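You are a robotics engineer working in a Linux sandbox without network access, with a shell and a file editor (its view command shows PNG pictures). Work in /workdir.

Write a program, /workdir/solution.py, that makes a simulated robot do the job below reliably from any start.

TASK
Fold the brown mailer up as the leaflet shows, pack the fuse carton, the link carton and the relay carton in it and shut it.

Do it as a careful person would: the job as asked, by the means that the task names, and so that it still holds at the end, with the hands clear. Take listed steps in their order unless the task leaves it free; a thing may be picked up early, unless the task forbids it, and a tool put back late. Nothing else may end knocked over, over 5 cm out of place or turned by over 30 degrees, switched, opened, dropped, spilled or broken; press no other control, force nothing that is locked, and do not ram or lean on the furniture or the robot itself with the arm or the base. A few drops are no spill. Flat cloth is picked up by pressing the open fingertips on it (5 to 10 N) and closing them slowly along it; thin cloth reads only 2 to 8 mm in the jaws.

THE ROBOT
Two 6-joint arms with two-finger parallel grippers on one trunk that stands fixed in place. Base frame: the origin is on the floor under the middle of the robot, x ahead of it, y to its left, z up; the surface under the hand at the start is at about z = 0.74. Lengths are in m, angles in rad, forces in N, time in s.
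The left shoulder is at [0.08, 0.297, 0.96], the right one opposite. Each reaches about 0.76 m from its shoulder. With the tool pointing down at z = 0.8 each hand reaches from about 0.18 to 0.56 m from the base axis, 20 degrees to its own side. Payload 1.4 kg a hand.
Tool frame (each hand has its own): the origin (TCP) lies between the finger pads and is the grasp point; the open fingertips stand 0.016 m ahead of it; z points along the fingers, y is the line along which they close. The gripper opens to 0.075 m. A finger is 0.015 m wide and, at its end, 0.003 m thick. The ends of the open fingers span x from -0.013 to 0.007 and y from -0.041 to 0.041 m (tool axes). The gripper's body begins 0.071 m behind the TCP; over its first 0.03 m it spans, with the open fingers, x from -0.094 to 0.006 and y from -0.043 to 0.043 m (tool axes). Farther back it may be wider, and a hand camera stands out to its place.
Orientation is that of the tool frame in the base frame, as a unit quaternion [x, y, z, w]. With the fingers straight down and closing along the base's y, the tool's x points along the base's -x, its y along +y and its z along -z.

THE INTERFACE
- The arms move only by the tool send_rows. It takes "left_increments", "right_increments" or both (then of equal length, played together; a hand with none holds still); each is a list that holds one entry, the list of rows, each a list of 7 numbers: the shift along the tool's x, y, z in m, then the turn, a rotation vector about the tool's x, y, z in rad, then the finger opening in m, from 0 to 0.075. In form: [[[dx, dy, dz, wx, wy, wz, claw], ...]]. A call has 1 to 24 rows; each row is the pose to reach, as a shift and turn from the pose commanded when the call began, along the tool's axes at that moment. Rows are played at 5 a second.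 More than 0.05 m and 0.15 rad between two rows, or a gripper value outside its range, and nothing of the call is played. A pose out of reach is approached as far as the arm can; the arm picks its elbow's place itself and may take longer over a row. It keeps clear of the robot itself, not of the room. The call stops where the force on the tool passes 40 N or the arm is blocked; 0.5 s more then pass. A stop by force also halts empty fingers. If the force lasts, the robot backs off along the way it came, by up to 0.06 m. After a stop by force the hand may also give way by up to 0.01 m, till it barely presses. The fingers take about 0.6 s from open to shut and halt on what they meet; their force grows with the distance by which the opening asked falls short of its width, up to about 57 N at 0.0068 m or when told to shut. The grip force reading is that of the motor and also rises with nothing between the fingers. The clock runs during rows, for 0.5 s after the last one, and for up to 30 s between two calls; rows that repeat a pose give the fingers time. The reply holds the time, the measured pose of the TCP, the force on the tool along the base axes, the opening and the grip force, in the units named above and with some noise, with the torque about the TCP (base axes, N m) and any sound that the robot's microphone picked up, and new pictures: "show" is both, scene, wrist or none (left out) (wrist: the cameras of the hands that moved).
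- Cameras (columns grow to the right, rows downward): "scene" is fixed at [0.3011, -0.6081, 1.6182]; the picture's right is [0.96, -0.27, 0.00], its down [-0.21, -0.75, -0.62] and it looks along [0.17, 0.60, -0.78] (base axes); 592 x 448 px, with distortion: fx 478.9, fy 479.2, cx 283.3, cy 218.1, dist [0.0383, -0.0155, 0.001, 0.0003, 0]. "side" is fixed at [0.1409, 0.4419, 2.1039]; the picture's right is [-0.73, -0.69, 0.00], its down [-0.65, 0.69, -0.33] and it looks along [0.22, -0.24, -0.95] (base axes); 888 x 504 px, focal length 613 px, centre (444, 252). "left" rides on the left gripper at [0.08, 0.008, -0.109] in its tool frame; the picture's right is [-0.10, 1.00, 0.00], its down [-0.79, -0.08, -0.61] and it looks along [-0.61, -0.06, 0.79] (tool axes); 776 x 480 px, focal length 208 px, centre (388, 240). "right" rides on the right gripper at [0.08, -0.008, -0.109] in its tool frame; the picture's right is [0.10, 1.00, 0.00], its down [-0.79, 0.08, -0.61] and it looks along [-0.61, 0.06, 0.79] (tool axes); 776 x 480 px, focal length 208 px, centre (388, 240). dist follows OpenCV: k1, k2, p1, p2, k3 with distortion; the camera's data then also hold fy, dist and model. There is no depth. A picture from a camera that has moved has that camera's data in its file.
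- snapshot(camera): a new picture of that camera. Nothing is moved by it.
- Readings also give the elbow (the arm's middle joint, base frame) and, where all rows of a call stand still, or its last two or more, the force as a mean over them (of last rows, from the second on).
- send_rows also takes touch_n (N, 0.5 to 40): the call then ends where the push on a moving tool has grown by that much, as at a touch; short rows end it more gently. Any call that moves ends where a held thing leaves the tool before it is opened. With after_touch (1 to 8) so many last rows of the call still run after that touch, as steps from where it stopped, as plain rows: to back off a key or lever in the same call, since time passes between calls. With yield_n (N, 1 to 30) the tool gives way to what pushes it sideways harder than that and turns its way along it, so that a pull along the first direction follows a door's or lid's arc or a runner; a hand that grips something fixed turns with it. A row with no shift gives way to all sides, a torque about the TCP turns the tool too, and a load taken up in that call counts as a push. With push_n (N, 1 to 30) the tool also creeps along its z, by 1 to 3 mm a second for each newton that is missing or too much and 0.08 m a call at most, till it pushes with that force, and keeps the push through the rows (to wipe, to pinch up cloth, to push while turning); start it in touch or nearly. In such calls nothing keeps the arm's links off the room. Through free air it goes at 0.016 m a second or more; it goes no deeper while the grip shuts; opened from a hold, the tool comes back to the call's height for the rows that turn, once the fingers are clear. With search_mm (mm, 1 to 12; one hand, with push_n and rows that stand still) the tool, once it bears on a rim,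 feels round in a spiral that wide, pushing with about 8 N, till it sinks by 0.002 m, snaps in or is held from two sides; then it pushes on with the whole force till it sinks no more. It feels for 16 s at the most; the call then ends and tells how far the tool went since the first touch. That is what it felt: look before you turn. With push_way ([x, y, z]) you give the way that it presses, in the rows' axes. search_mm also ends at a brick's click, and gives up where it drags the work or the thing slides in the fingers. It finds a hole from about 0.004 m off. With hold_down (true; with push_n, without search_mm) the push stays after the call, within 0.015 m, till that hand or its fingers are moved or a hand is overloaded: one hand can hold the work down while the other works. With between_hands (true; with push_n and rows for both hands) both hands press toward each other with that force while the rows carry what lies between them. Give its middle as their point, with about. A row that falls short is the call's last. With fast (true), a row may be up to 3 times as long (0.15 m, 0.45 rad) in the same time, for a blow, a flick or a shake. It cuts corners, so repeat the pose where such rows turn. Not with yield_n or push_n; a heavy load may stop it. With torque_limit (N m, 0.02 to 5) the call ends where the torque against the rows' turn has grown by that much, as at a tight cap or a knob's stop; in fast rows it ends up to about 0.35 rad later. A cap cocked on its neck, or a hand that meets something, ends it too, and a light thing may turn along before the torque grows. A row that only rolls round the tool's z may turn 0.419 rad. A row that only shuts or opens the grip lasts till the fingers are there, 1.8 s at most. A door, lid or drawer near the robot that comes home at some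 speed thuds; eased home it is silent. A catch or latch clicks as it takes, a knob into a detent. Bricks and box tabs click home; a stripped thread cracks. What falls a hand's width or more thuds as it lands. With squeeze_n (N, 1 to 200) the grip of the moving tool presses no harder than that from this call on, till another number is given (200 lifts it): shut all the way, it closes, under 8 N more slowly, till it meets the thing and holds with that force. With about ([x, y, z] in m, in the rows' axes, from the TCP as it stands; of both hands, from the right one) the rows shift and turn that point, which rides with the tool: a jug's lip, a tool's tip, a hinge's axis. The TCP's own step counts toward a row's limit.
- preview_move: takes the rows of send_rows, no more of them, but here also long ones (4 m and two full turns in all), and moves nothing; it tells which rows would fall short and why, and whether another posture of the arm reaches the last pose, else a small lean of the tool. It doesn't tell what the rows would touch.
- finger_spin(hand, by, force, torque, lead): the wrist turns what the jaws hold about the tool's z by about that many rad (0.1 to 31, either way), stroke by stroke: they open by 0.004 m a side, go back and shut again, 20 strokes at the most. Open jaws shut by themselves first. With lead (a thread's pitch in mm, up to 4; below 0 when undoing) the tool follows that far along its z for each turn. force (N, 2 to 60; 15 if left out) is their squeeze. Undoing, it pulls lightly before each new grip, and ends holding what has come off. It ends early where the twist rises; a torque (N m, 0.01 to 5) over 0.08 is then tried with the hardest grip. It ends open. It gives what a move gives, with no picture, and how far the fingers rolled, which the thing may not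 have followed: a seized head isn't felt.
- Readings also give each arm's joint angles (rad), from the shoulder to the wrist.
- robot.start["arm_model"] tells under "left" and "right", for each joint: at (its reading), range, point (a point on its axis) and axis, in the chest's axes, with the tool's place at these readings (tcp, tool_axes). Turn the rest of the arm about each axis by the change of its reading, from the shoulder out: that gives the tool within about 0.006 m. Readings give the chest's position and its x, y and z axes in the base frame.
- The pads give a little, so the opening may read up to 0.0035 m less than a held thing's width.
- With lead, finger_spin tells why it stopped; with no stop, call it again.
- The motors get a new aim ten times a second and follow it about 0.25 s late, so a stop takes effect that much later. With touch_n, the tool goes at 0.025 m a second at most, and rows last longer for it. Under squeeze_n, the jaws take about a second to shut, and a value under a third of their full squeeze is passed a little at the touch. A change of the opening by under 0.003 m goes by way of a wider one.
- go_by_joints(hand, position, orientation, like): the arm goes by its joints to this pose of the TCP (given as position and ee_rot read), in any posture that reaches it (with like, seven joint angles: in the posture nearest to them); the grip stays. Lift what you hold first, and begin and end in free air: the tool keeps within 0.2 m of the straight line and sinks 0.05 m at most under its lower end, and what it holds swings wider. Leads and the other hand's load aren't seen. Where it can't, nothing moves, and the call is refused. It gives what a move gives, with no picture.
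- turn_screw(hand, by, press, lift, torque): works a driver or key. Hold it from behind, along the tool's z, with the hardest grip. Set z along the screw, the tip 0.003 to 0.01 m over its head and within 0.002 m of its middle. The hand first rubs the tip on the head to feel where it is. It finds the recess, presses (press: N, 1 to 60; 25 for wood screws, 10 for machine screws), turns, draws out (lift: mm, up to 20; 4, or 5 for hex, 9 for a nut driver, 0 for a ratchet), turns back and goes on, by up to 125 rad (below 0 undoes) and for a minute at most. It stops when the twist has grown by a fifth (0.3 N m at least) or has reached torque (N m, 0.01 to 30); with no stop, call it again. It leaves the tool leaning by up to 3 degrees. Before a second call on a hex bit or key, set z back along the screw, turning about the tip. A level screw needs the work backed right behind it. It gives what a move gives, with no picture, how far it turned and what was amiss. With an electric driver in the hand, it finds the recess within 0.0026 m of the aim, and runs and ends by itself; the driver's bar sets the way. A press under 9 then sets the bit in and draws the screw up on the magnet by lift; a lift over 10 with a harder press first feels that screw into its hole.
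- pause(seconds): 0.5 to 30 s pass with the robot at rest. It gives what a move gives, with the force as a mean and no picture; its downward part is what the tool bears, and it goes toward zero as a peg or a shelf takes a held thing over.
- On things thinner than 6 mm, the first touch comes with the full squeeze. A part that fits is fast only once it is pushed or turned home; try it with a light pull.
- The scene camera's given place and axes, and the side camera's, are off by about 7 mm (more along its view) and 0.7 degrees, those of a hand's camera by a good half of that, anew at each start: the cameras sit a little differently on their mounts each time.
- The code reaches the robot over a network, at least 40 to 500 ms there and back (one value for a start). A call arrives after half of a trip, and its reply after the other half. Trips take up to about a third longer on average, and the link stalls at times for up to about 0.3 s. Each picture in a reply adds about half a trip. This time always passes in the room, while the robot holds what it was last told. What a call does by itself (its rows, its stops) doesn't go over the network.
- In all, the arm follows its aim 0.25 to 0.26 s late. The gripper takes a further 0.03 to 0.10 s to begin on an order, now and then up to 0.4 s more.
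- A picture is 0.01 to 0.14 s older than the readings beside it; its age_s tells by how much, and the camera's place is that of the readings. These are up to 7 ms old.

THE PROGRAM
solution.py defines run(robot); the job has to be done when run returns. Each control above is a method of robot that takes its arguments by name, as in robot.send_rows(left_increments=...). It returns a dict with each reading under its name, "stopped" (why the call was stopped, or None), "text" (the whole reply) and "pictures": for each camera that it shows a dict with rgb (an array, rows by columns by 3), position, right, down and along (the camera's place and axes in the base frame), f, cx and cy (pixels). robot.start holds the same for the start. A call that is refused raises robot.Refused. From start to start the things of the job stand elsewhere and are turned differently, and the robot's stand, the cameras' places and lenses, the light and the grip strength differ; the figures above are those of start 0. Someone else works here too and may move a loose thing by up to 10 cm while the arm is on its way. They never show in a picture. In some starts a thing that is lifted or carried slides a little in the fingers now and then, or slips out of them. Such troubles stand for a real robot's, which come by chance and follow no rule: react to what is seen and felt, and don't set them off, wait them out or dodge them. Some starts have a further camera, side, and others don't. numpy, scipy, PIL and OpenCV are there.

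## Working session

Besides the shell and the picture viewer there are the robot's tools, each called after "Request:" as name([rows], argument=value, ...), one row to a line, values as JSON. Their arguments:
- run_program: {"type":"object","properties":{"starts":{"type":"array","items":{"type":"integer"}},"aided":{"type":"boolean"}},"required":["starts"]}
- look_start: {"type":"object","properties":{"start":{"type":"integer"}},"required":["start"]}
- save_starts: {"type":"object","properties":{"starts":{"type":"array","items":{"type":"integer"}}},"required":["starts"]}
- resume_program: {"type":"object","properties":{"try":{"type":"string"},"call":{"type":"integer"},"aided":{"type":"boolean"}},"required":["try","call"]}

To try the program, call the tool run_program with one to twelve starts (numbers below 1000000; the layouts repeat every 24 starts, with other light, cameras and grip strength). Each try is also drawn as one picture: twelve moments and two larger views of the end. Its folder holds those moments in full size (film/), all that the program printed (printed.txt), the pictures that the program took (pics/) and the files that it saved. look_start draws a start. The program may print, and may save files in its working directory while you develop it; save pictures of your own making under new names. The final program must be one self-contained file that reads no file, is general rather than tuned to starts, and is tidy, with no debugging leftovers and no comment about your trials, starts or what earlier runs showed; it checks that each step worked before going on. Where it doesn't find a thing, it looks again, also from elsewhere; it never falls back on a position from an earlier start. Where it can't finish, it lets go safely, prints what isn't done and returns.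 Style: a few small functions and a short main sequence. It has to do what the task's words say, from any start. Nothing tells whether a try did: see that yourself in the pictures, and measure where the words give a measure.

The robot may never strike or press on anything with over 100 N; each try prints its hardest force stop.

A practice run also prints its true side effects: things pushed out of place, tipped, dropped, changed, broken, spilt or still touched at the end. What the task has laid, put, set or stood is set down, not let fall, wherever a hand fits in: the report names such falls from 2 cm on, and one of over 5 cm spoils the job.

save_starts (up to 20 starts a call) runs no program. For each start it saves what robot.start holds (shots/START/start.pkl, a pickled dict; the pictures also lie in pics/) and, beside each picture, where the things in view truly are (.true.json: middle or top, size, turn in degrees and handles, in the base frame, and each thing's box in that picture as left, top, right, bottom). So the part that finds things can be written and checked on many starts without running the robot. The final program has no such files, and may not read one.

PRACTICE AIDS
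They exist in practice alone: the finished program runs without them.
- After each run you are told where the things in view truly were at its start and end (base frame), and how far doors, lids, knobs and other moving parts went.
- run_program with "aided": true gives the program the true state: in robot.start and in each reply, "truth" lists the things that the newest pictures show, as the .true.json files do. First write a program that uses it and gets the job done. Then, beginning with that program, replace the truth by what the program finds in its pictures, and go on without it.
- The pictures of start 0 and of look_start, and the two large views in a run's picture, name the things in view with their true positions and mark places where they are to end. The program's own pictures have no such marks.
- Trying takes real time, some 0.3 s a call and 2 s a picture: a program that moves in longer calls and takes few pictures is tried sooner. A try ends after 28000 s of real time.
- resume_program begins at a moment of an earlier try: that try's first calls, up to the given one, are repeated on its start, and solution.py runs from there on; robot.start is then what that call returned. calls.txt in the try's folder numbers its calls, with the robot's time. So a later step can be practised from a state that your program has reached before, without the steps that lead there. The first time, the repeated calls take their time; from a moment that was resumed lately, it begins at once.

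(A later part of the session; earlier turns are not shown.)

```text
truly, parts that move: brown mailer left outer wall turns from 90 (shut) to 0 (open) degrees: -0 at the start, -0 to 0.1 on the way, 0.1 at the end; brown mailer left back ear turns from 90 (shut) to 0 (open) degrees: 0 at the start, 0 to 0.1 on the way, 0 at the end; brown mailer left wall top turns from 90 (shut) to 0 (open) degrees: -0 at the start, -0.2 to -0 on the way, -0.2 at the end; brown mailer tuck flap turns from 90 (shut) to 0 (open) degrees: -0 at the start, -0 to 55.1 on the way, 24.9 at the end; brown mailer left inner wall turns from 90 (shut) to 0 (open) degrees: 0 at the start, -0.1 to 0 on the way, -0.1 at the end; brown mailer left front ear turns from 90 (shut) to 0 (open) degrees: -0 at the start, -0 to 0.1 on the way, 0.1 at the end; brown mailer back wall turns from 90 (shut) to 0 (open) degrees: -0 at the start, -0 to 0.1 on the way, -0 at the end; brown mailer left lid wing turns from 90 (shut) to 0 (open) degrees: 0 at the start, 0 to 0.1 on the way, 0.1 at the end
park: the fuse carton is not in the fingers

start 3: the program ran to its end; ended at 312 s after 206 calls; force stops 0; side effects: none; picture: runs/064_start3/film.png
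truly, at the start (base frame, m): brown mailer middle [0.526, -0.142, 0.741], turned 86.0 degrees; fuse carton middle [0.387, 0.174, 0.754], turned 133.0 degrees; brown mailer inside top [0.522, -0.141, 0.743], turned 86.0 degrees; link carton middle [0.449, -0.539, 0.752], turned -143.0 degrees; relay carton middle [0.591, 0.246, 0.755], turned 27.0 degrees; brown mailer left lid wing middle [0.339, -0.246, 0.741], turned to 0.0 degrees (shut 90.0, open 0.0); brown mailer lid middle [0.347, -0.13, 0.741], turned to -0.0 degrees (shut 90.0, open 0.0); brown mailer right lid wing middle [0.353, -0.015, 0.741], turned to 0.0 degrees (shut 90.0, open 0.0); brown mailer left back ear middle [0.429, -0.262, 0.741], turned to 0.0 degrees (shut 90.0, open 0.0); brown mailer tuck flap middle [0.261, -0.125, 0.741], turned to -0.0 degrees (shut 90.0, open 0.0); brown mailer back wall middle [0.435, -0.136, 0.741], turned to -0.0 degrees (shut 90.0, open 0.0); brown mailer right back ear middle [0.444, -0.01, 0.741], turned to 0.0 degrees (shut 90.0, open 0.0); brown mailer left outer wall middle [0.517, -0.276, 0.741], turned to -0.0 degrees (shut 90.0, open 0.0); brown mailer left wall top middle [0.515, -0.311, 0.741], turned to 0.0 degrees (shut 90.0, open 0.0); brown mailer right inner wall middle [0.538, 0.062, 0.741], turned to 0.0 degrees (shut 90.0, open 0.0); brown mailer right wall top middle [0.536, 0.028, 0.741], turned to 0.0 degrees (shut 90.0, open 0.0)
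truly, at the end (base frame, m): brown mailer middle [0.407, -0.035, 0.742], turned 20.0 degrees; fuse carton middle [0.526, 0.386, 0.754], turned -180.0 degrees; brown mailer inside top [0.405, -0.031, 0.743], turned 20.0 degrees; link carton middle [0.466, -0.459, 0.752], turned -179.0 degrees; relay carton middle [0.463, 0.463, 0.755], turned 1.0 degrees; brown mailer tuck flap middle [0.316, 0.211, 0.752], turned to 22.3 degrees (shut 90.0, open 0.0); brown mailer lid middle [0.344, 0.133, 0.742], turned to -0.1 degrees (shut 90.0, open 0.0); brown mailer right lid wing middle [0.452, 0.174, 0.742], turned to 0.0 degrees (shut 90.0, open 0.0); brown mailer left lid wing middle [0.236, 0.094, 0.742], turned to 0.0 degrees (shut 90.0, open 0.0); brown mailer back wall middle [0.375, 0.05, 0.742], turned to -0.0 degrees (shut 90.0, open 0.0); brown mailer right back ear middle [0.494, 0.092, 0.742], turned to 0.2 degrees (shut 90.0, open 0.0); brown mailer left back ear middle [0.257, 0.005, 0.742], turned to 0.1 degrees (shut 90.0, open 0.0); brown mailer left front ear middle [0.319, -0.161, 0.749], turned to 0.0 degrees (shut 90.0, open 0.0); brown mailer right outer wall middle [0.533, 0.012, 0.742], turned to 0.1 degrees (shut 90.0, open 0.0); brown mailer left outer wall middle [0.28, -0.082, 0.742], turned to -0.0 degrees (shut 90.0, open 0.0); brown mailer right wall top middle [0.566, 0.024, 0.742], turned to -0.0 degrees (shut 90.0, open 0.0)
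truly, parts that move: brown mailer left lid wing turns from 90 (shut) to 0 (open) degrees: 0 at the start, 0 to 0 on the way, 0 at the end; brown mailer lid turns from 90 (shut) to 0 (open) degrees: -0 at the start, -0.1 to -0 on the way, -0.1 at the end; brown mailer right lid wing turns from 90 (shut) to 0 (open) degrees: 0 at the start, -0.1 to 0.1 on the way, 0 at the end; brown mailer left back ear turns from 90 (shut) to 0 (open) degrees: 0 at the start, 0 to 0.1 on the way, 0.1 at the end; brown mailer tuck flap turns from 90 (shut) to 0 (open) degrees: -0 at the start, -0 to 54.8 on the way, 22.3 at the end; brown mailer back wall turns from 90 (shut) to 0 (open) degrees: -0 at the start, -0 to -0 on the way, -0 at the end; brown mailer right back ear turns from 90 (shut) to 0 (open) degrees: 0 at the start, -0.1 to 0.2 on the way, 0.2 at the end; brown mailer left outer wall turns from 90 (shut) to 0 (open) degrees: -0 at the start, -0 to 0.1 on the way, -0 at the end
park: the link carton is not in the fingers

start 4: the program ran to its end; ended at 279 s after 157 calls; force stops 0; side effects: none; picture: runs/064_start4/film.png
truly, at the start (base frame, m): brown mailer middle [0.526, -0.055, 0.741], turned 145.0 degrees; fuse carton middle [0.503, 0.199, 0.754], turned -69.0 degrees; brown mailer inside top [0.524, -0.058, 0.743], turned 145.0 degrees; link carton middle [0.604, -0.403, 0.752], turned 178.0 degrees; relay carton middle [0.351, 0.305, 0.755], turned -78.0 degrees; brown mailer right lid wing middle [0.328, -0.135, 0.741], turned to 0.0 degrees (shut 90.0, open 0.0); brown mailer right inner wall middle [0.36, 0.064, 0.741], turned to 0.0 degrees (shut 90.0, open 0.0); brown mailer right wall top middle [0.388, 0.044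, 0.741], turned to 0.0 degrees (shut 90.0, open 0.0); brown mailer right back ear middle [0.372, -0.054, 0.741], turned to 0.0 degrees (shut 90.0, open 0.0); brown mailer right front ear middle [0.475, 0.091, 0.741], turned to -0.0 degrees (shut 90.0, open 0.0); brown mailer right outer wall middle [0.416, 0.024, 0.741], turned to -0.0 degrees (shut 90.0, open 0.0); brown mailer lid middle [0.422, -0.201, 0.741], turned to -0.0 degrees (shut 90.0, open 0.0); brown mailer tuck flap middle [0.373, -0.27, 0.741], turned to -0.0 degrees (shut 90.0, open 0.0); brown mailer back wall middle [0.474, -0.128, 0.741], turned to -0.0 degrees (shut 90.0, open 0.0); brown mailer left lid wing middle [0.516, -0.268, 0.741], turned to 0.0 degrees (shut 90.0, open 0.0); brown mailer front wall middle [0.579, 0.019, 0.741], turned to 0.0 degrees (shut 90.0, open 0.0)
truly, at the end (base frame, m): brown mailer middle [0.428, 0.035, 0.742], turned 152.0 degrees; fuse carton middle [0.528, 0.384, 0.754], turned 0.0 degrees; brown mailer inside top [0.426, 0.032, 0.743], turned 152.0 degrees; link carton middle [0.529, -0.387, 0.752], turned 179.0 degrees; relay carton middle [0.469, 0.46, 0.755], turned 0.0 degrees; brown mailer tuck flap middle [0.306, -0.198, 0.751], turned to 19.7 degrees (shut 90.0, open 0.0); brown mailer lid middle [0.345, -0.124, 0.742], turned to -0.3 degrees (shut 90.0, open 0.0); brown mailer left lid wing middle [0.447, -0.178, 0.742], turned to 0.1 degrees (shut 90.0, open 0.0); brown mailer right lid wing middle [0.242, -0.071, 0.742], turned to 0.2 degrees (shut 90.0, open 0.0); brown mailer back wall middle [0.386, -0.045, 0.742], turned to -0.0 degrees (shut 90.0, open 0.0); brown mailer left back ear middle [0.498, -0.102, 0.742], turned to 0.1 degrees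 (shut 90.0, open 0.0); brown mailer right back ear middle [0.275, 0.014, 0.742], turned to 0.1 degrees (shut 90.0, open 0.0); brown mailer right front ear middle [0.356, 0.17, 0.754], turned to 0.1 degrees (shut 90.0, open 0.0); brown mailer left outer wall middle [0.547, -0.027, 0.742], turned to 0.0 degrees (shut 90.0, open 0.0); brown mailer right inner wall middle [0.247, 0.129, 0.742], turned to -0.0 degrees (shut 90.0, open 0.0); brown mailer right outer wall middle [0.308, 0.097, 0.742], turned to 0.1 degrees (shut 90.0, open 0.0)
truly, parts that move: brown mailer right lid wing turns from 90 (shut) to 0 (open) degrees: 0 at the start, 0 to 0.2 on the way, 0.2 at the end; brown mailer right inner wall turns from 90 (shut) to 0 (open) degrees: 0 at the start, 0 to 0 on the way, -0 at the end; brown mailer right wall top turns from 90 (shut) to 0 (open) degrees: 0 at the start, 0 to 0 on the way, -0 at the end; brown mailer right back ear turns from 90 (shut) to 0 (open) degrees: 0 at the start, 0 to 0.1 on the way, 0.1 at the end; brown mailer right front ear turns from 90 (shut) to 0 (open) degrees: -0 at the start, -0.1 to 0.1 on the way, 0.1 at the end; brown mailer right outer wall turns from 90 (shut) to 0 (open) degrees: -0 at the start, -0 to 0.1 on the way, 0.1 at the end; brown mailer lid turns from 90 (shut) to 0 (open) degrees: -0 at the start, -0.3 to -0 on the way, -0.3 at the end; brown mailer tuck flap turns from 90 (shut) to 0 (open) degrees: -0 at the start, -0 to 53 on the way, 19.7 at the end

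start 5: the program ran to its end; ended at 227 s after 170 calls; force stops 0; side effects: none; picture: runs/064_start5/film.png
truly, at the start (base frame, m): brown mailer middle [0.525, 0.057, 0.741], turned 75.0 degrees; fuse carton middle [0.427, 0.364, 0.754], turned 167.0 degrees; brown mailer inside top [0.522, 0.058, 0.743], turned 75.0 degrees; link carton middle [0.402, -0.235, 0.752], turned -168.0 degrees; relay carton middle [0.574, 0.366, 0.755], turned -50.0 degrees; brown mailer left lid wing middle [0.322, -0.009, 0.741], turned to 0.0 degrees (shut 90.0, open 0.0); brown mailer right lid wing middle [0.381, 0.214, 0.741], turned to 0.0 degrees (shut 90.0, open 0.0); brown mailer left back ear middle [0.407, -0.043, 0.741], turned to 0.0 degrees (shut 90.0, open 0.0); brown mailer right back ear middle [0.471, 0.201, 0.741], turned to 0.0 degrees (shut 90.0, open 0.0); brown mailer tuck flap middle [0.269, 0.124, 0.741], turned to -0.0 degrees (shut 90.0, open 0.0); brown mailer lid middle [0.352, 0.102, 0.741], turned to -0.0 degrees (shut 90.0, open 0.0); brown mailer back wall middle [0.438, 0.08, 0.741], turned to -0.0 degrees (shut 90.0, open 0.0); brown mailer left wall top middle [0.482, -0.108, 0.741], turned to 0.0 degrees (shut 90.0, open 0.0); brown mailer left inner wall middle [0.473, -0.141, 0.741], turned to 0.0 degrees (shut 90.0, open 0.0); brown mailer left outer wall middle [0.491, -0.074, 0.741], turned to -0.0 degrees (shut 90.0, open 0.0); brown mailer right wall top middle [0.569, 0.221, 0.741], turned to 0.0 degrees (shut 90.0, open 0.0)
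truly, at the end (base frame, m): brown mailer middle [0.427, -0.039, 0.742], turned 26.0 degrees; fuse carton middle [0.467, 0.471, 0.754], turned -180.0 degrees; brown mailer inside top [0.425, -0.035, 0.743], turned 26.0 degrees; link carton middle [0.532, -0.377, 0.752], turned -180.0 degrees; relay carton middle [0.439, 0.404, 0.755], turned -179.0 degrees; brown mailer tuck flap middle [0.311, 0.199, 0.742], turned to 0.1 degrees (shut 90.0, open 0.0); brown mailer lid middle [0.348, 0.122, 0.742], turned to -0.1 degrees (shut 90.0, open 0.0); brown mailer right lid wing middle [0.451, 0.173, 0.742], turned to 0.2 degrees (shut 90.0, open 0.0); brown mailer left lid wing middle [0.244, 0.072, 0.742], turned to 0.1 degrees (shut 90.0, open 0.0); brown mailer back wall middle [0.387, 0.042, 0.742], turned to 0.0 degrees (shut 90.0, open 0.0); brown mailer right back ear middle [0.501, 0.096, 0.742], turned to 0.2 degrees (shut 90.0, open 0.0); brown mailer left back ear middle [0.274, -0.014, 0.742], turned to 0.2 degrees (shut 90.0, open 0.0); brown mailer left front ear middle [0.351, -0.172, 0.754], turned to 0.1 degrees (shut 90.0, open 0.0); brown mailer left inner wall middle [0.243, -0.128, 0.742], turned to 0.1 degrees (shut 90.0, open 0.0); brown mailer right outer wall middle [0.548, 0.02, 0.742], turned to 0.0 degrees (shut 90.0, open 0.0); brown mailer left wall top middle [0.274, -0.113, 0.742], turned to -0.1 degrees (shut 90.0, open 0.0)
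truly, parts that move: brown mailer left lid wing turns from 90 (shut) to 0 (open) degrees: 0 at the start, 0 to 0.1 on the way, 0.1 at the end; brown mailer right lid wing turns from 90 (shut) to 0 (open) degrees: 0 at the start, 0 to 0.2 on the way, 0.2 at the end; brown mailer left back ear turns from 90 (shut) to 0 (open) degrees: 0 at the start, 0 to 0.2 on the way, 0.2 at the end; brown mailer right back ear turns from 90 (shut) to 0 (open) degrees: 0 at the start, -0.1 to 0.2 on the way, 0.2 at the end; brown mailer tuck flap turns from 90 (shut) to 0 (open) degrees: -0 at the start, -0 to 7.9 on the way, 0.1 at the end; brown mailer lid turns from 90 (shut) to 0 (open) degrees: -0 at the start, -0.1 to -0 on the way, -0.1 at the end; brown mailer back wall turns from 90 (shut) to 0 (open) degrees: -0 at the start, -0 to -0 on the way, 0 at the end; brown mailer left wall top turns from 90 (shut) to 0 (open) degrees: 0 at the start, -0.2 to 0 on the way, -0.1 at the end

start 6: the program ran to its end; ended at 257 s after 155 calls; force stops 0; side effects: none; picture: runs/064_start6/film.png
truly, at the start (base frame, m): brown mailer middle [0.479, 0.099, 0.741], turned -147.0 degrees; fuse carton middle [0.374, 0.313, 0.754], turned -170.0 degrees; brown mailer inside top [0.481, 0.095, 0.743], turned -147.0 degrees; link carton middle [0.296, -0.139, 0.752], turned 170.0 degrees; relay carton middle [0.62, 0.388, 0.755], turned -73.0 degrees; brown mailer right inner wall middle [0.309, -0.014, 0.741], turned to 0.0 degrees (shut 90.0, open 0.0); brown mailer right wall top middle [0.337, 0.005, 0.741], turned to 0.0 degrees (shut 90.0, open 0.0); brown mailer right outer wall middle [0.366, 0.024, 0.741], turned to -0.0 degrees (shut 90.0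, open 0.0); brown mailer right front ear middle [0.324, 0.104, 0.741], turned to -0.0 degrees (shut 90.0, open 0.0); brown mailer right back ear middle [0.423, -0.045, 0.741], turned to 0.0 degrees (shut 90.0, open 0.0); brown mailer right lid wing middle [0.482, -0.115, 0.741], turned to 0.0 degrees (shut 90.0, open 0.0); brown mailer front wall middle [0.429, 0.174, 0.741], turned to 0.0 degrees (shut 90.0, open 0.0); brown mailer back wall middle [0.529, 0.023, 0.741], turned to -0.0 degrees (shut 90.0, open 0.0); brown mailer left front ear middle [0.535, 0.243, 0.741], turned to -0.0 degrees (shut 90.0, open 0.0); brown mailer lid middle [0.578, -0.051, 0.741], turned to -0.0 degrees (shut 90.0, open 0.0); brown mailer left outer wall middle [0.591, 0.173, 0.741], turned to -0.0 degrees (shut 90.0, open 0.0)
truly, at the end (base frame, m): brown mailer middle [0.397, 0.054, 0.742], turned -177.0 degrees; fuse carton middle [0.521, 0.379, 0.754], turned 180.0 degrees; brown mailer inside top [0.397, 0.05, 0.743], turned -177.0 degrees; link carton middle [0.518, -0.391, 0.752], turned 180.0 degrees; relay carton middle [0.462, 0.453, 0.755], turned -1.0 degrees; brown mailer tuck flap middle [0.409, -0.209, 0.752], turned to 21.7 degrees (shut 90.0, open 0.0); brown mailer lid middle [0.405, -0.126, 0.742], turned to -0.1 degrees (shut 90.0, open 0.0); brown mailer left lid wing middle [0.52, -0.121, 0.742], turned to 0.3 degrees (shut 90.0, open 0.0); brown mailer right lid wing middle [0.29, -0.132, 0.742], turned to 0.2 degrees (shut 90.0, open 0.0); brown mailer back wall middle [0.401, -0.037, 0.742], turned to 0.0 degrees (shut 90.0, open 0.0); brown mailer left back ear middle [0.527, -0.03, 0.742], turned to 0.2 degrees (shut 90.0, open 0.0); brown mailer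 right back ear middle [0.275, -0.041, 0.742], turned to 0.1 degrees (shut 90.0, open 0.0); brown mailer right front ear middle [0.267, 0.137, 0.742], turned to 0.1 degrees (shut 90.0, open 0.0); brown mailer left outer wall middle [0.532, 0.06, 0.742], turned to 0.0 degrees (shut 90.0, open 0.0); brown mailer right outer wall middle [0.262, 0.047, 0.742], turned to 0.1 degrees (shut 90.0, open 0.0); brown mailer front wall middle [0.393, 0.144, 0.742], turned to 0.0 degrees (shut 90.0, open 0.0)
truly, parts that move: brown mailer right inner wall turns from 90 (shut) to 0 (open) degrees: 0 at the start, 0 to 0 on the way, 0 at the end; brown mailer right wall top turns from 90 (shut) to 0 (open) degrees: 0 at the start, -0.2 to 0 on the way, -0.2 at the end; brown mailer right outer wall turns from 90 (shut) to 0 (open) degrees: -0 at the start, -0 to 0.2 on the way, 0.1 at the end; brown mailer right front ear turns from 90 (shut) to 0 (open) degrees: -0 at the start, -0 to 0.1 on the way, 0.1 at the end; brown mailer right back ear turns from 90 (shut) to 0 (open) degrees: 0 at the start, 0 to 0.1 on the way, 0.1 at the end; brown mailer right lid wing turns from 90 (shut) to 0 (open) degrees: 0 at the start, -0.1 to 0.2 on the way, 0.2 at the end; brown mailer front wall turns from 90 (shut) to 0 (open) degrees: 0 at the start, 0 to 12.3 on the way, 0 at the end; brown mailer back wall turns from 90 (shut) to 0 (open) degrees: -0 at the start, -0.1 to 0.1 on the way, 0 at the end

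start 7: the program ran to its end; ended at 241 s after 182 calls; force stops 1, the hardest at 44 N; side effects: none; picture: runs/064_start7/film.png
truly, at the start (base frame, m): brown mailer middle [0.374, -0.05, 0.741], turned -87.0 degrees; fuse carton middle [0.298, 0.295, 0.754], turned -63.0 degrees; brown mailer inside top [0.378, -0.05, 0.743], turned -87.0 degrees; link carton middle [0.342, -0.398, 0.752], turned 152.0 degrees; relay carton middle [0.579, 0.19, 0.755], turned 87.0 degrees; brown mailer right outer wall middle [0.381, -0.185, 0.741], turned to -0.0 degrees (shut 90.0, open 0.0); brown mailer right wall top middle [0.383, -0.22, 0.741], turned to 0.0 degrees (shut 90.0, open 0.0); brown mailer left wall top middle [0.366, 0.119, 0.741], turned to 0.0 degrees (shut 90.0, open 0.0); brown mailer left outer wall middle [0.368, 0.085, 0.741], turned to -0.0 degrees (shut 90.0, open 0.0); brown mailer left front ear middle [0.279, 0.071, 0.741], turned to -0.0 degrees (shut 90.0, open 0.0); brown mailer right front ear middle [0.292, -0.181, 0.741], turned to -0.0 degrees (shut 90.0, open 0.0); brown mailer left inner wall middle [0.364, 0.154, 0.741], turned to 0.0 degrees (shut 90.0, open 0.0); brown mailer right inner wall middle [0.385, -0.254, 0.741], turned to 0.0 degrees (shut 90.0, open 0.0); brown mailer right back ear middle [0.47, -0.172, 0.741], turned to 0.0 degrees (shut 90.0, open 0.0); brown mailer left back ear middle [0.457, 0.08, 0.741], turned to 0.0 degrees (shut 90.0, open 0.0); brown mailer front wall middle [0.284, -0.055, 0.741], turned to 0.0 degrees (shut 90.0, open 0.0)
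truly, at the end (base frame, m): brown mailer middle [0.417, -0.013, 0.742], turned 7.0 degrees; fuse carton middle [0.531, 0.385, 0.754], turned 0.0 degrees; brown mailer inside top [0.417, -0.009, 0.743], turned 7.0 degrees; link carton middle [0.528, -0.388, 0.752], turned 179.0 degrees; relay carton middle [0.474, 0.462, 0.755], turned -1.0 degrees; brown mailer tuck flap middle [0.384, 0.247, 0.753], turned to 23.5 degrees (shut 90.0, open 0.0); brown mailer lid middle [0.395, 0.165, 0.742], turned to -0.1 degrees (shut 90.0, open 0.0); brown mailer right lid wing middle [0.509, 0.18, 0.742], turned to 0.3 degrees (shut 90.0, open 0.0); brown mailer left lid wing middle [0.28, 0.151, 0.742], turned to 0.2 degrees (shut 90.0, open 0.0); brown mailer back wall middle [0.406, 0.077, 0.742], turned to -0.0 degrees (shut 90.0, open 0.0); brown mailer right back ear middle [0.531, 0.091, 0.742], turned to 0.4 degrees (shut 90.0, open 0.0); brown mailer left back ear middle [0.281, 0.059, 0.742], turned to 0.3 degrees (shut 90.0, open 0.0); brown mailer right outer wall middle [0.551, 0.004, 0.742], turned to 0.2 degrees (shut 90.0, open 0.0); brown mailer left outer wall middle [0.283, -0.03, 0.742], turned to 0.1 degrees (shut 90.0, open 0.0); brown mailer left front ear middle [0.303, -0.116, 0.753], turned to 0.0 degrees (shut 90.0, open 0.0); brown mailer right wall top middle [0.586, 0.008, 0.742], turned to -0.2 degrees (shut 90.0, open 0.0)
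truly, parts that move: brown mailer right outer wall turns from 90 (shut) to 0 (open) degrees: -0 at the start, -0 to 0.8 on the way, 0.2 at the end; brown mailer right wall top turns from 90 (shut) to 0 (open) degrees: 0 at the start, -0.2 to 0.1 on the way, -0.2 at the end; brown mailer left wall top turns from 90 (shut) to 0 (open) degrees: 0 at the start, -0.2 to 0 on the way, -0.2 at the end; brown mailer left outer wall turns from 90 (shut) to 0 (open) degrees: -0 at the start, -0 to 0.5 on the way, 0.1 at the end; brown mailer left front ear turns from 90 (shut) to 0 (open) degrees: -0 at the start, -0 to 0.1 on the way, 0 at the end; brown mailer right front ear turns from 90 (shut) to 0 (open) degrees: -0 at the start, -0.1 to 0.2 on the way, 0.2 at the end; brown mailer left inner wall turns from 90 (shut) to 0 (open) degrees: 0 at the start, -0.1 to 0 on the way, -0.1 at the end; brown mailer right inner wall turns from 90 (shut) to 0 (open) degrees: 0 at the start, -0.2 to 0 on the way, -0.2 at the end

start 8: the program ran to its end; ended at 256 s after 175 calls; force stops 0; side effects: none; picture: runs/064_start8/film.png
truly, at the start (base frame, m): brown mailer middle [0.417, -0.091, 0.741], turned -111.0 degrees; fuse carton middle [0.49, 0.317, 0.754], turned 81.0 degrees; brown mailer inside top [0.421, -0.093, 0.743], turned -111.0 degrees; link carton middle [0.429, -0.424, 0.752], turned 53.0 degrees; relay carton middle [0.385, 0.239, 0.755], turned -139.0 degrees; brown mailer right front ear middle [0.288, -0.176, 0.741], turned to -0.0 degrees (shut 90.0, open 0.0); brown mailer right outer wall middle [0.368, -0.217, 0.741], turned to -0.0 degrees (shut 90.0, open 0.0); brown mailer right wall top middle [0.355, -0.25, 0.741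], turned to 0.0 degrees (shut 90.0, open 0.0); brown mailer front wall middle [0.333, -0.059, 0.741], turned to 0.0 degrees (shut 90.0, open 0.0); brown mailer right inner wall middle [0.343, -0.282, 0.741], turned to 0.0 degrees (shut 90.0, open 0.0); brown mailer left front ear middle [0.38, 0.059, 0.741], turned to -0.0 degrees (shut 90.0, open 0.0); brown mailer right back ear middle [0.454, -0.241, 0.741], turned to 0.0 degrees (shut 90.0, open 0.0); brown mailer left wall top middle [0.479, 0.067, 0.741], turned to 0.0 degrees (shut 90.0, open 0.0); brown mailer back wall middle [0.501, -0.124, 0.741], turned to -0.0 degrees (shut 90.0, open 0.0); brown mailer left inner wall middle [0.491, 0.099, 0.741], turned to 0.0 degrees (shut 90.0, open 0.0); brown mailer left outer wall middle [0.466, 0.034, 0.741], turned to -0.0 degrees (shut 90.0, open 0.0)
truly, at the end (base frame, m): brown mailer middle [0.404, 0.048, 0.742], turned 175.0 degrees; fuse carton middle [0.527, 0.384, 0.754], turned 0.0 degrees; brown mailer inside top [0.403, 0.044, 0.743], turned 175.0 degrees; link carton middle [0.528, -0.387, 0.752], turned 0.0 degrees; relay carton middle [0.468, 0.461, 0.755], turned -179.0 degrees; brown mailer tuck flap middle [0.379, -0.213, 0.753], turned to 24.4 degrees (shut 90.0, open 0.0); brown mailer lid middle [0.387, -0.131, 0.742], turned to -0.1 degrees (shut 90.0, open 0.0); brown mailer left lid wing middle [0.502, -0.142, 0.742], turned to 0.2 degrees (shut 90.0, open 0.0); brown mailer right lid wing middle [0.272, -0.12, 0.742], turned to 0.1 degrees (shut 90.0, open 0.0); brown mailer back wall middle [0.395, -0.042, 0.742], turned to 0.0 degrees (shut 90.0, open 0.0); brown mailer left back ear middle [0.521, -0.053, 0.742], turned to 0.1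 degrees (shut 90.0, open 0.0); brown mailer right back ear middle [0.27, -0.029, 0.742], turned to 0.2 degrees (shut 90.0, open 0.0); brown mailer right front ear middle [0.286, 0.146, 0.754], turned to 0.1 degrees (shut 90.0, open 0.0); brown mailer left outer wall middle [0.538, 0.035, 0.742], turned to -0.0 degrees (shut 90.0, open 0.0); brown mailer right outer wall middle [0.269, 0.061, 0.742], turned to 0.0 degrees (shut 90.0, open 0.0); brown mailer front wall middle [0.412, 0.135, 0.754], turned to 23.8 degrees (shut 90.0, open 0.0)
truly, parts that move: brown mailer right front ear turns from 90 (shut) to 0 (open) degrees: -0 at the start, -0 to 0.1 on the way, 0.1 at the end; brown mailer right outer wall turns from 90 (shut) to 0 (open) degrees: -0 at the start, -0 to 0.1 on the way, 0 at the end; brown mailer right wall top turns from 90 (shut) to 0 (open) degrees: 0 at the start, 0 to 0 on the way, -0 at the end; brown mailer front wall turns from 90 (shut) to 0 (open) degrees: 0 at the start, 0 to 55.3 on the way, 23.8 at the end; brown mailer right inner wall turns from 90 (shut) to 0 (open) degrees: 0 at the start, 0 to 0 on the way, -0 at the end; brown mailer left front ear turns from 90 (shut) to 0 (open) degrees: -0 at the start, -0.1 to 0.1 on the way, 0.1 at the end; brown mailer right back ear turns from 90 (shut) to 0 (open) degrees: 0 at the start, 0 to 0.2 on the way, 0.2 at the end; brown mailer left wall top turns from 90 (shut) to 0 (open) degrees: 0 at the start, -0.1 to 0.2 on the way, 0.2 at the end

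start 9: the program ran to its end; ended at 264 s after 179 calls; force stops 0; side effects: none; picture: runs/064_start9/film.png
truly, at the start (base frame, m): brown mailer middle [0.512, -0.004, 0.741], turned 155.0 degrees; fuse carton middle [0.562, 0.26, 0.754], turned -122.0 degrees; brown mailer inside top [0.51, -0.007, 0.743], turned 155.0 degrees; link carton middle [0.574, -0.313, 0.752], turned 36.0 degrees; relay carton middle [0.39, 0.201, 0.755], turned 35.0 degrees; brown mailer right lid wing middle [0.331, -0.118, 0.741], turned to 0.0 degrees (shut 90.0, open 0.0); brown mailer right back ear middle [0.36, -0.031, 0.741], turned to 0.0 degrees (shut 90.0, open 0.0); brown mailer lid middle [0.436, -0.166, 0.741], turned to -0.0 degrees (shut 90.0, open 0.0); brown mailer tuck flap middle [0.4, -0.243, 0.741], turned to -0.0 degrees (shut 90.0, open 0.0); brown mailer back wall middle [0.473, -0.086, 0.741], turned to -0.0 degrees (shut 90.0, open 0.0); brown mailer right outer wall middle [0.389, 0.054, 0.741], turned to -0.0 degrees (shut 90.0, open 0.0); brown mailer right wall top middle [0.358, 0.068, 0.741], turned to -0.0 degrees (shut 90.0, open 0.0); brown mailer right inner wall middle [0.327, 0.083, 0.741], turned to -0.0 degrees (shut 90.0, open 0.0); brown mailer left lid wing middle [0.54, -0.216, 0.741], turned to 0.0 degrees (shut 90.0, open 0.0); brown mailer left back ear middle [0.588, -0.138, 0.741], turned to 0.0 degrees (shut 90.0, open 0.0); brown mailer right front ear middle [0.435, 0.131, 0.741], turned to -0.0 degrees (shut 90.0, open 0.0)
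truly, at the end (base frame, m): brown mailer middle [0.433, 0.029, 0.742], turned 160.0 degrees; fuse carton middle [0.53, 0.383, 0.754], turned 180.0 degrees; brown mailer inside top [0.431, 0.025, 0.743], turned 160.0 degrees; link carton middle [0.529, -0.388, 0.752], turned 0.0 degrees; relay carton middle [0.472, 0.46, 0.755], turned 0.0 degrees; brown mailer tuck flap middle [0.341, -0.217, 0.753], turned to 25.3 degrees (shut 90.0, open 0.0); brown mailer lid middle [0.37, -0.139, 0.742], turned to -0.1 degrees (shut 90.0, open 0.0); brown mailer left lid wing middle [0.478, -0.18, 0.742], turned to 0.1 degrees (shut 90.0, open 0.0); brown mailer right lid wing middle [0.262, -0.099, 0.742], turned to 0.1 degrees (shut 90.0, open 0.0); brown mailer back wall middle [0.401, -0.056, 0.742], turned to -0.0 degrees (shut 90.0, open 0.0); brown mailer left back ear middle [0.52, -0.099, 0.742], turned to 0.1 degrees (shut 90.0, open 0.0); brown mailer right back ear middle [0.283, -0.01, 0.742], turned to 0.1 degrees (shut 90.0, open 0.0); brown mailer right front ear middle [0.345, 0.154, 0.753], turned to 0.1 degrees (shut 90.0, open 0.0); brown mailer left outer wall middle [0.559, -0.018, 0.742], turned to 0.1 degrees (shut 90.0, open 0.0); brown mailer right outer wall middle [0.306, 0.076, 0.742], turned to 0.0 degrees (shut 90.0, open 0.0); brown mailer left wall top middle [0.592, -0.03, 0.742], turned to -0.0 degrees (shut 90.0, open 0.0)
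truly, parts that move: brown mailer right lid wing turns from 90 (shut) to 0 (open) degrees: 0 at the start, 0 to 0.1 on the way, 0.1 at the end; brown mailer right back ear turns from 90 (shut) to 0 (open) degrees: 0 at the start, 0 to 0.1 on the way, 0.1 at the end; brown mailer lid turns from 90 (shut) to 0 (open) degrees: -0 at the start, -0.1 to 0.1 on the way, -0.1 at the end; brown mailer tuck flap turns from 90 (shut) to 0 (open) degrees: -0 at the start, -0 to 55.2 on the way, 25.3 at the end; brown mailer back wall turns from 90 (shut) to 0 (open) degrees: -0 at the start, -0.1 to -0 on the way, -0 at the end; brown mailer right outer wall turns from 90 (shut) to 0 (open) degrees: -0 at the start, -0 to 0.1 on the way, 0 at the end; brown mailer right wall top turns from 90 (shut) to 0 (open) degrees: -0 at the start, -0 to -0 on the way, -0 at the end; brown mailer right inner wall turns from 90 (shut) to 0 (open) degrees: -0 at the start, -0 to -0 on the way, -0 at the end
park: the relay carton is not in the fingers

start 10: the program ran to its end; ended at 231 s after 173 calls; force stops 0; side effects: none; picture: runs/064_start10/film.png
truly, at the start (base frame, m): brown mailer middle [0.446, -0.085, 0.741], turned -64.0 degrees; fuse carton middle [0.38, 0.196, 0.754], turned 23.0 degrees; brown mailer inside top [0.449, -0.084, 0.743], turned -64.0 degrees; link carton middle [0.479, -0.504, 0.752], turned -21.0 degrees; relay carton middle [0.515, 0.193, 0.755], turned -168.0 degrees; brown mailer left front ear middle [0.311, -0.01, 0.741], turned to -0.0 degrees (shut 90.0, open 0.0); brown mailer left inner wall middle [0.358, 0.099, 0.741], turned to 0.0 degrees (shut 90.0, open 0.0); brown mailer left wall top middle [0.373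, 0.068, 0.741], turned to 0.0 degrees (shut 90.0, open 0.0); brown mailer left outer wall middle [0.388, 0.036, 0.741], turned to -0.0 degrees (shut 90.0, open 0.0); brown mailer right front ear middle [0.42, -0.238, 0.741], turned to -0.0 degrees (shut 90.0, open 0.0); brown mailer front wall middle [0.364, -0.124, 0.741], turned to 0.0 degrees (shut 90.0, open 0.0); brown mailer left back ear middle [0.472, 0.067, 0.741], turned to 0.0 degrees (shut 90.0, open 0.0); brown mailer right outer wall middle [0.504, -0.207, 0.741], turned to -0.0 degrees (shut 90.0, open 0.0); brown mailer right wall top middle [0.519, -0.239, 0.741], turned to 0.0 degrees (shut 90.0, open 0.0); brown mailer right inner wall middle [0.534, -0.27, 0.741], turned to 0.0 degrees (shut 90.0, open 0.0); brown mailer back wall middle [0.528, -0.046, 0.741], turned to -0.0 degrees (shut 90.0, open 0.0)
truly, at the end (base frame, m): brown mailer middle [0.395, -0.025, 0.742], turned 4.0 degrees; fuse carton middle [0.523, 0.383, 0.754], turned 0.0 degrees; brown mailer inside top [0.395, -0.021, 0.743], turned 4.0 degrees; link carton middle [0.522, -0.388, 0.752], turned 0.0 degrees; relay carton middle [0.462, 0.461, 0.755], turned 180.0 degrees; brown mailer tuck flap middle [0.377, 0.237, 0.75], turned to 17.8 degrees (shut 90.0, open 0.0); brown mailer lid middle [0.383, 0.154, 0.742], turned to -0.1 degrees (shut 90.0, open 0.0); brown mailer right lid wing middle [0.498, 0.162, 0.742], turned to 0.2 degrees (shut 90.0, open 0.0); brown mailer left lid wing middle [0.268, 0.146, 0.742], turned to 0.1 degrees (shut 90.0, open 0.0); brown mailer back wall middle [0.389, 0.065, 0.742], turned to -0.0 degrees (shut 90.0, open 0.0); brown mailer right back ear middle [0.515, 0.072, 0.742], turned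 to 0.2 degrees (shut 90.0, open 0.0); brown mailer left back ear middle [0.263, 0.055, 0.742], turned to 0.1 degrees (shut 90.0, open 0.0); brown mailer right outer wall middle [0.53, -0.016, 0.742], turned to 0.1 degrees (shut 90.0, open 0.0); brown mailer left outer wall middle [0.261, -0.035, 0.741], turned to -0.2 degrees (shut 90.0, open 0.0); brown mailer left front ear middle [0.275, -0.122, 0.75], turned to 0.0 degrees (shut 90.0, open 0.0); brown mailer right wall top middle [0.565, -0.014, 0.742], turned to -0.0 degrees (shut 90.0, open 0.0)
truly, parts that move: brown mailer left front ear turns from 90 (shut) to 0 (open) degrees: -0 at the start, -0 to -0 on the way, 0 at the end; brown mailer left inner wall turns from 90 (shut) to 0 (open) degrees: 0 at the start, 0 to 0 on the way, 0 at the end; brown mailer left wall top turns from 90 (shut) to 0 (open) degrees: 0 at the start, 0 to 0.1 on the way, 0.1 at the end; brown mailer left outer wall turns from 90 (shut) to 0 (open) degrees: -0 at the start, -0.5 to 0.1 on the way, -0.2 at the end; brown mailer right front ear turns from 90 (shut) to 0 (open) degrees: -0 at the start, -0.1 to 0.1 on the way, 0.1 at the end; brown mailer front wall turns from 90 (shut) to 0 (open) degrees: 0 at the start, 0 to 26.2 on the way, 16 at the end; brown mailer left back ear turns from 90 (shut) to 0 (open) degrees: 0 at the start, -0.1 to 0.2 on the way, 0.1 at the end; brown mailer right outer wall turns from 90 (shut) to 0 (open) degrees: -0 at the start, -0 to 0.3 on the way, 0.1 at the end

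start 11: the program ran to its end; ended at 232 s after 148 calls; force stops 1, the hardest at 40 N; side effects: none; picture: runs/064_start11/film.png
truly, at the start (base frame, m): brown mailer middle [0.48, 0.016, 0.741], turned 171.0 degrees; fuse carton middle [0.378, 0.247, 0.754], turned 160.0 degrees; brown mailer inside top [0.48, 0.012, 0.743], turned 171.0 degrees; link carton middle [0.46, -0.346, 0.752], turned -41.0 degrees; relay carton middle [0.433, 0.361, 0.755], turned -155.0 degrees; brown mailer right lid wing middle [0.338, -0.143, 0.741], turned to 0.0 degrees (shut 90.0, open 0.0); brown mailer right front ear middle [0.37, 0.124, 0.741], turned to -0.0 degrees (shut 90.0, open 0.0); brown mailer right back ear middle [0.341, -0.052, 0.741], turned to 0.0 degrees (shut 90.0, open 0.0); brown mailer right outer wall middle [0.347, 0.038, 0.741], turned to -0.0 degrees (shut 90.0, open 0.0); brown mailer right wall top middle [0.313, 0.043, 0.741], turned to -0.0 degrees (shut 90.0, open 0.0); brown mailer lid middle [0.452, -0.161, 0.741], turned to -0.0 degrees (shut 90.0, open 0.0); brown mailer right inner wall middle [0.279, 0.049, 0.741], turned to -0.0 degrees (shut 90.0, open 0.0); brown mailer back wall middle [0.466, -0.073, 0.741], turned to -0.0 degrees (shut 90.0, open 0.0); brown mailer front wall middle [0.495, 0.105, 0.741], turned to 0.0 degrees (shut 90.0, open 0.0); brown mailer tuck flap middle [0.438, -0.245, 0.741], turned to -0.0 degrees (shut 90.0, open 0.0); brown mailer left lid wing middle [0.565, -0.18, 0.741], turned to 0.0 degrees (shut 90.0, open 0.0)
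truly, at the end (base frame, m): brown mailer middle [0.44, 0.038, 0.742], turned 166.0 degrees; fuse carton middle [0.534, 0.384, 0.754], turned -180.0 degrees; brown mailer inside top [0.439, 0.034, 0.743], turned 166.0 degrees; link carton middle [0.536, -0.384, 0.752], turned 0.0 degrees; relay carton middle [0.475, 0.462, 0.755], turned -180.0 degrees; brown mailer tuck flap middle [0.378, -0.216, 0.753], turned to 24.2 degrees (shut 90.0, open 0.0); brown mailer lid middle [0.397, -0.136, 0.742], turned to -0.2 degrees (shut 90.0, open 0.0); brown mailer left lid wing middle [0.509, -0.164, 0.742], turned to 0.3 degrees (shut 90.0, open 0.0); brown mailer right lid wing middle [0.285, -0.109, 0.742], turned to 0.2 degrees (shut 90.0, open 0.0); brown mailer back wall middle [0.418, -0.05, 0.742], turned to -0.0 degrees (shut 90.0, open 0.0); brown mailer left back ear middle [0.541, -0.078, 0.742], turned to 0.1 degrees (shut 90.0, open 0.0); brown mailer right back ear middle [0.296, -0.018, 0.742], turned to 0.2 degrees (shut 90.0, open 0.0); brown mailer right front ear middle [0.338, 0.152, 0.754], turned to 0.0 degrees (shut 90.0, open 0.0); brown mailer left outer wall middle [0.571, 0.006, 0.742], turned to 0.2 degrees (shut 90.0, open 0.0); brown mailer right outer wall middle [0.309, 0.07, 0.742], turned to 0.2 degrees (shut 90.0, open 0.0); brown mailer left wall top middle [0.605, -0.002, 0.742], turned to -0.2 degrees (shut 90.0, open 0.0)
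truly, parts that move: brown mailer right lid wing turns from 90 (shut) to 0 (open) degrees: 0 at the start, 0 to 0.2 on the way, 0.2 at the end; brown mailer right front ear turns from 90 (shut) to 0 (open) degrees: -0 at the start, -0 to -0 on the way, 0 at the end; brown mailer right back ear turns from 90 (shut) to 0 (open) degrees: 0 at the start, 0 to 0.2 on the way, 0.2 at the end; brown mailer right outer wall turns from 90 (shut) to 0 (open) degrees: -0 at the start, -0 to 0.3 on the way, 0.2 at the end; brown mailer right wall top turns from 90 (shut) to 0 (open) degrees: -0 at the start, -0.1 to -0 on the way, -0.1 at the end; brown mailer lid turns from 90 (shut) to 0 (open) degrees: -0 at the start, -0.2 to -0 on the way, -0.2 at the end; brown mailer right inner wall turns from 90 (shut) to 0 (open) degrees: -0 at the start, -0.1 to -0 on the way, -0.1 at the end; brown mailer back wall turns from 90 (shut) to 0 (open) degrees: -0 at the start, -0 to -0 on the way, -0 at the end
```

```bash
cd /workdir; for s in 0 1 2 3 4 5 6 7 8 9 10 11; do echo "=$s"; grep -E "^  (V[0-3]|T1) +(9|21|52) |^  T |^rest|TROUBLE|^!!" runs/064_start$s/log.txt | sed 's/  */ /g; s/ slip/ s/' | cut -c1-70 | awk '{printf "%s|", $0} END {print ""}' | sed 's/ f[- 0-9.]* b[- 0-9.]*//g; s/ ([-0-9, ]*)//g'; done
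```

```text
=0
!! 52 park: the relay carton is not in the fingers| V0 9 a 12.4 g 65.4/10s 0.1 F 5 16| V1 9 a 11.6 g 63.9/12s -0.2 F 8 15| V2 9 a 10.8 g 63.7/13s 0.1 F 6 16| V3 9 a 8.2 g 58.4/11s 0.5 F 6 13| V3 21 a 1.3 g 38.7/ 0s 12.4 F 3 14| V3 52 a 0.7 g 10.7/ 0s 10.0 F 6 12|TROUBLE stopped in row 3 (left hand): the force on the tool passed its|
=1
 V0 9 a 12.3 g 61.2/13s 0.1 F 2 18| V1 9 a 11.8 g 64.9/12s 0.1 F 6 18| V2 9 a 13.4 g 67.8/13s -0.8 F 8 21 (388, -29| T stopped in row 8 (right hand): the force on the tool passed its lim|rest 0.1| T1 9 a 12.9 g 61.0/14s -0.4 F 8 20 (389, -28| T1 21 a 25.6 g 56.8/10s -1.4 F 6 18 (389, -2| T1 52 a 55.1 g 52.0/14s -2.9 F 4 15 (389, -2|rest 24.1|
=2
!! 16 park: the fuse carton is not in the fingers| V0 9 a 12.6 g 65.4/11s -0.2 F 4 22| V1 9 a 12.3 g 65.8/14s -0.8 F 8 20| V2 9 a 12.5 g 61.5/16s -0.9 F 10 21 (406, -23| V3 9 a 13.0 g 67.6/10s -0.7 F 11 22 (404, -18| V3 21 a 26.6 g 66.1/12s -1.5 F 8 22 (404, -1| V3 52 a 54.6 g 58.6/13s -1.8 F 2 17 (403, -1|rest 24.2| T1 9 a 12.5 g 58.0/12s -0.4 F 9 16 (403, -14| T1 21 a 24.4 g 53.7/11s -1.5 F 8 14 (403, -14| T1 52 a 55.1 g 52.4/ 9s -2.5 F 2 14 (403, -14|rest 24.9|
=3
!! 34 park: the link carton is not in the fingers| V0 9 a 12.3 g 65.9/14s 0.2 F 4 20| V1 9 a 13.0 g 68.3/14s -0.4 F 9 20| V2 9 a 13.9 g 68.4/13s -0.6 F 10 23 (403, -32| V3 9 a 12.8 g 66.2/14s -0.7 F 9 21| V3 21 a 25.6 g 65.2/13s -1.5 F 6 23 (402, -2| V3 52 a 15.0 g 46.8/ 0s 23.1 F 3 15 (402, -2|rest 15.0| T1 9 a 12.8 g 61.8/15s -0.6 F 9 18 (405, -33| T1 21 a 25.0 g 56.6/10s -1.4 F 3 15 (406, -3| T1 52 a 54.8 g 51.9/15s -3.0 F 1 15 (406, -34|rest 22.3|
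=4
 V0 9 a 12.6 g 61.0/13s -0.2 F 5 20| V1 9 a 12.0 g 61.1/13s -0.6 F 10 23| V2 9 a 12.9 g 62.2/13s -1.0 F 11 23| V3 9 a 13.3 g 66.0/13s -1.0 F 9 23| V3 21 a 26.2 g 62.7/10s -2.0 F 8 23 (419, 24| V3 52 a 56.3 g 58.7/13s -2.7 F 3 18 (419, 24|rest 25.3| T1 9 a 11.9 g 54.8/13s -0.3 F 7 14| T1 21 a 22.1 g 52.5/16s -1.2 F 7 18 (428, 35| T1 52 a 53.0 g 52.5/14s -2.1 F -4 18 (428, 3|rest 19.7|
=5
 V0 9 a 12.5 g 64.0/14s 0.1 F 5 22| V1 9 a 13.9 g 67.3/13s -1.1 F 9 21 (414, -23| V2 9 a 13.3 g 64.7/15s -0.8 F 9 23 (414, -22| V3 9 a 13.1 g 65.3/14s -0.8 F 10 22 (414, -2| V3 21 a 25.6 g 60.9/13s -1.8 F 9 24 (414, -2| V3 52 a 55.8 g 58.7/13s -2.6 F 1 17 (414, -2|rest 24.1| T1 9 a 7.9 g 51.2/13s 0.2 F 6 11| T1 21 a 0.1 g 39.1/ 0s 14.0 F 1 13 (428, -42| T1 52 a 0.0 g 11.1/ 0s 11.2 F -1 9|rest 0.1|
=6
 V0 9 a 12.3 g 64.2/11s 0.1 F 6 18| V1 9 a 0.1 g 45.2/ 0s 7.9 F 3 15| V2 9 a 0.2 g 38.8/ 0s 6.6 F 6 14| V3 9 a 0.0 g 47.5/ 0s 8.5 F 5 16| V3 21 a 0.0 g 19.5/ 0s 8.1 F 3 11| T the left hand cannot reach [430. 112. 778.]|rest 0.0| T1 9 a 11.1 g 59.6/11s -0.1 F 8 16| T1 21 a 23.1 g 55.2/10s -0.9 F 8 20 (397, 53| T1 52 a 53.8 g 52.1/16s -2.6 F 1 18 (397, 53|rest 21.7|
=7
 V0 9 a 12.0 g 65.9/12s 0.3 F 4 18| V1 9 a 9.4 g 59.4/12s -0.6 F 7 15| V2 9 a 10.9 g 62.3/15s 0.6 F 7 20| V3 9 a 11.3 g 62.9/13s -0.6 F 7 15| V3 21 a 22.9 g 59.9/14s -1.4 F 7 17 (395, -1| T stopped in row 5 (right hand): the force on the tool passed its lim|rest 22.3| T1 9 a 12.0 g 60.0/13s -0.2 F 8 16| T1 21 a 23.9 g 54.5/14s -1.2 F 7 18 (417, -1| T1 52 a 54.5 g 52.0/14s -2.9 F 1 17 (417, -1|rest 23.5|
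=8
 V0 9 a 12.5 g 65.0/14s 0.0 F 3 21| V1 9 a 13.4 g 65.0/14s -1.2 F 10 22 (401, 43| V2 9 a 13.0 g 62.3/15s -0.9 F 10 22 (402, 43| V3 9 a 12.9 g 63.6/15s -1.0 F 8 22| V3 21 a 25.4 g 62.7/14s -1.7 F 8 22 (402, 42| V3 52 a 55.3 g 58.5/13s -2.7 F 1 16 (402, 42|rest 23.8| T1 9 a 13.4 g 62.7/15s -0.4 F 8 20| T1 21 a 26.1 g 58.4/ 9s -1.3 F 6 16 (403, 46| T1 52 a 55.2 g 52.3/13s -2.6 F 5 14 (404, 46|rest 24.4|
=9
!! 52 park: the relay carton is not in the fingers| V0 9 a 12.5 g 67.6/14s 0.2 F 4 22| V1 9 a 13.0 g 65.9/15s -1.1 F 9 24| V2 9 a 13.7 g 68.3/14s -1.0 F 10 26 (430, 28| V3 9 a 13.1 g 63.3/17s -0.9 F 7 23| V3 21 a 25.5 g 62.3/13s -1.8 F 8 24 (430, 27| V3 52 a 55.4 g 58.6/13s -2.4 F 2 17 (430, 26|rest 23.2| T1 9 a 13.3 g 60.6/13s -0.5 F 7 15| T1 21 a 25.6 g 55.7/ 9s -1.6 F 8 18 (432, 28| T1 52 a 55.2 g 51.7/15s -3.1 F 2 14|rest 25.3|
=10
 V0 9 a 12.2 g 66.4/11s 0.2 F 6 18| V1 9 a 12.1 g 66.4/10s -0.5 F 8 18| V2 9 a 13.1 g 66.8/16s -1.1 F 9 19 (393, -32| V3 9 a 13.1 g 66.8/15s -0.9 F 9 19 (393, -23| V3 21 a 26.2 g 65.7/10s -1.6 F 8 20 (393, -2| V3 52 a 16.0 g 23.9/ 0s 3.0 F -4 7 (392, -21|rest 16.0| T1 9 a 12.9 g 61.7/12s -0.3 F 9 19 (395, -23| T1 21 a 26.0 g 60.2/12s -1.1 F 8 20 (395, -2| T1 52 a 17.8 g 32.5/ 0s 10.3 F 3 11 (395, -2|rest 17.8|
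=11
 V0 9 a 12.4 g 65.7/13s -0.2 F 5 19| V1 9 a 13.0 g 62.9/13s -1.3 F 9 20| V2 9 a 13.3 g 68.1/12s -0.7 F 11 21 (428, 31| V3 9 a 12.6 g 63.2/15s -1.1 F 9 20| V3 21 a 25.4 g 60.2/13s -1.8 F 8 20 (428, 31| V3 52 a 57.2 g 58.8/12s -3.5 F -5 25 (428, 31| T stopped in row 2 (left hand): the force on the tool passed its limi|rest 25.4| T1 9 a 13.3 g 59.5/12s -0.3 F 7 15| T1 21 a 24.5 g 53.7/12s -1.3 F 8 15 (440, 37| T1 52 a 54.8 g 52.2/12s -2.6 F 0 12 (440, 38|rest 24.2|
```

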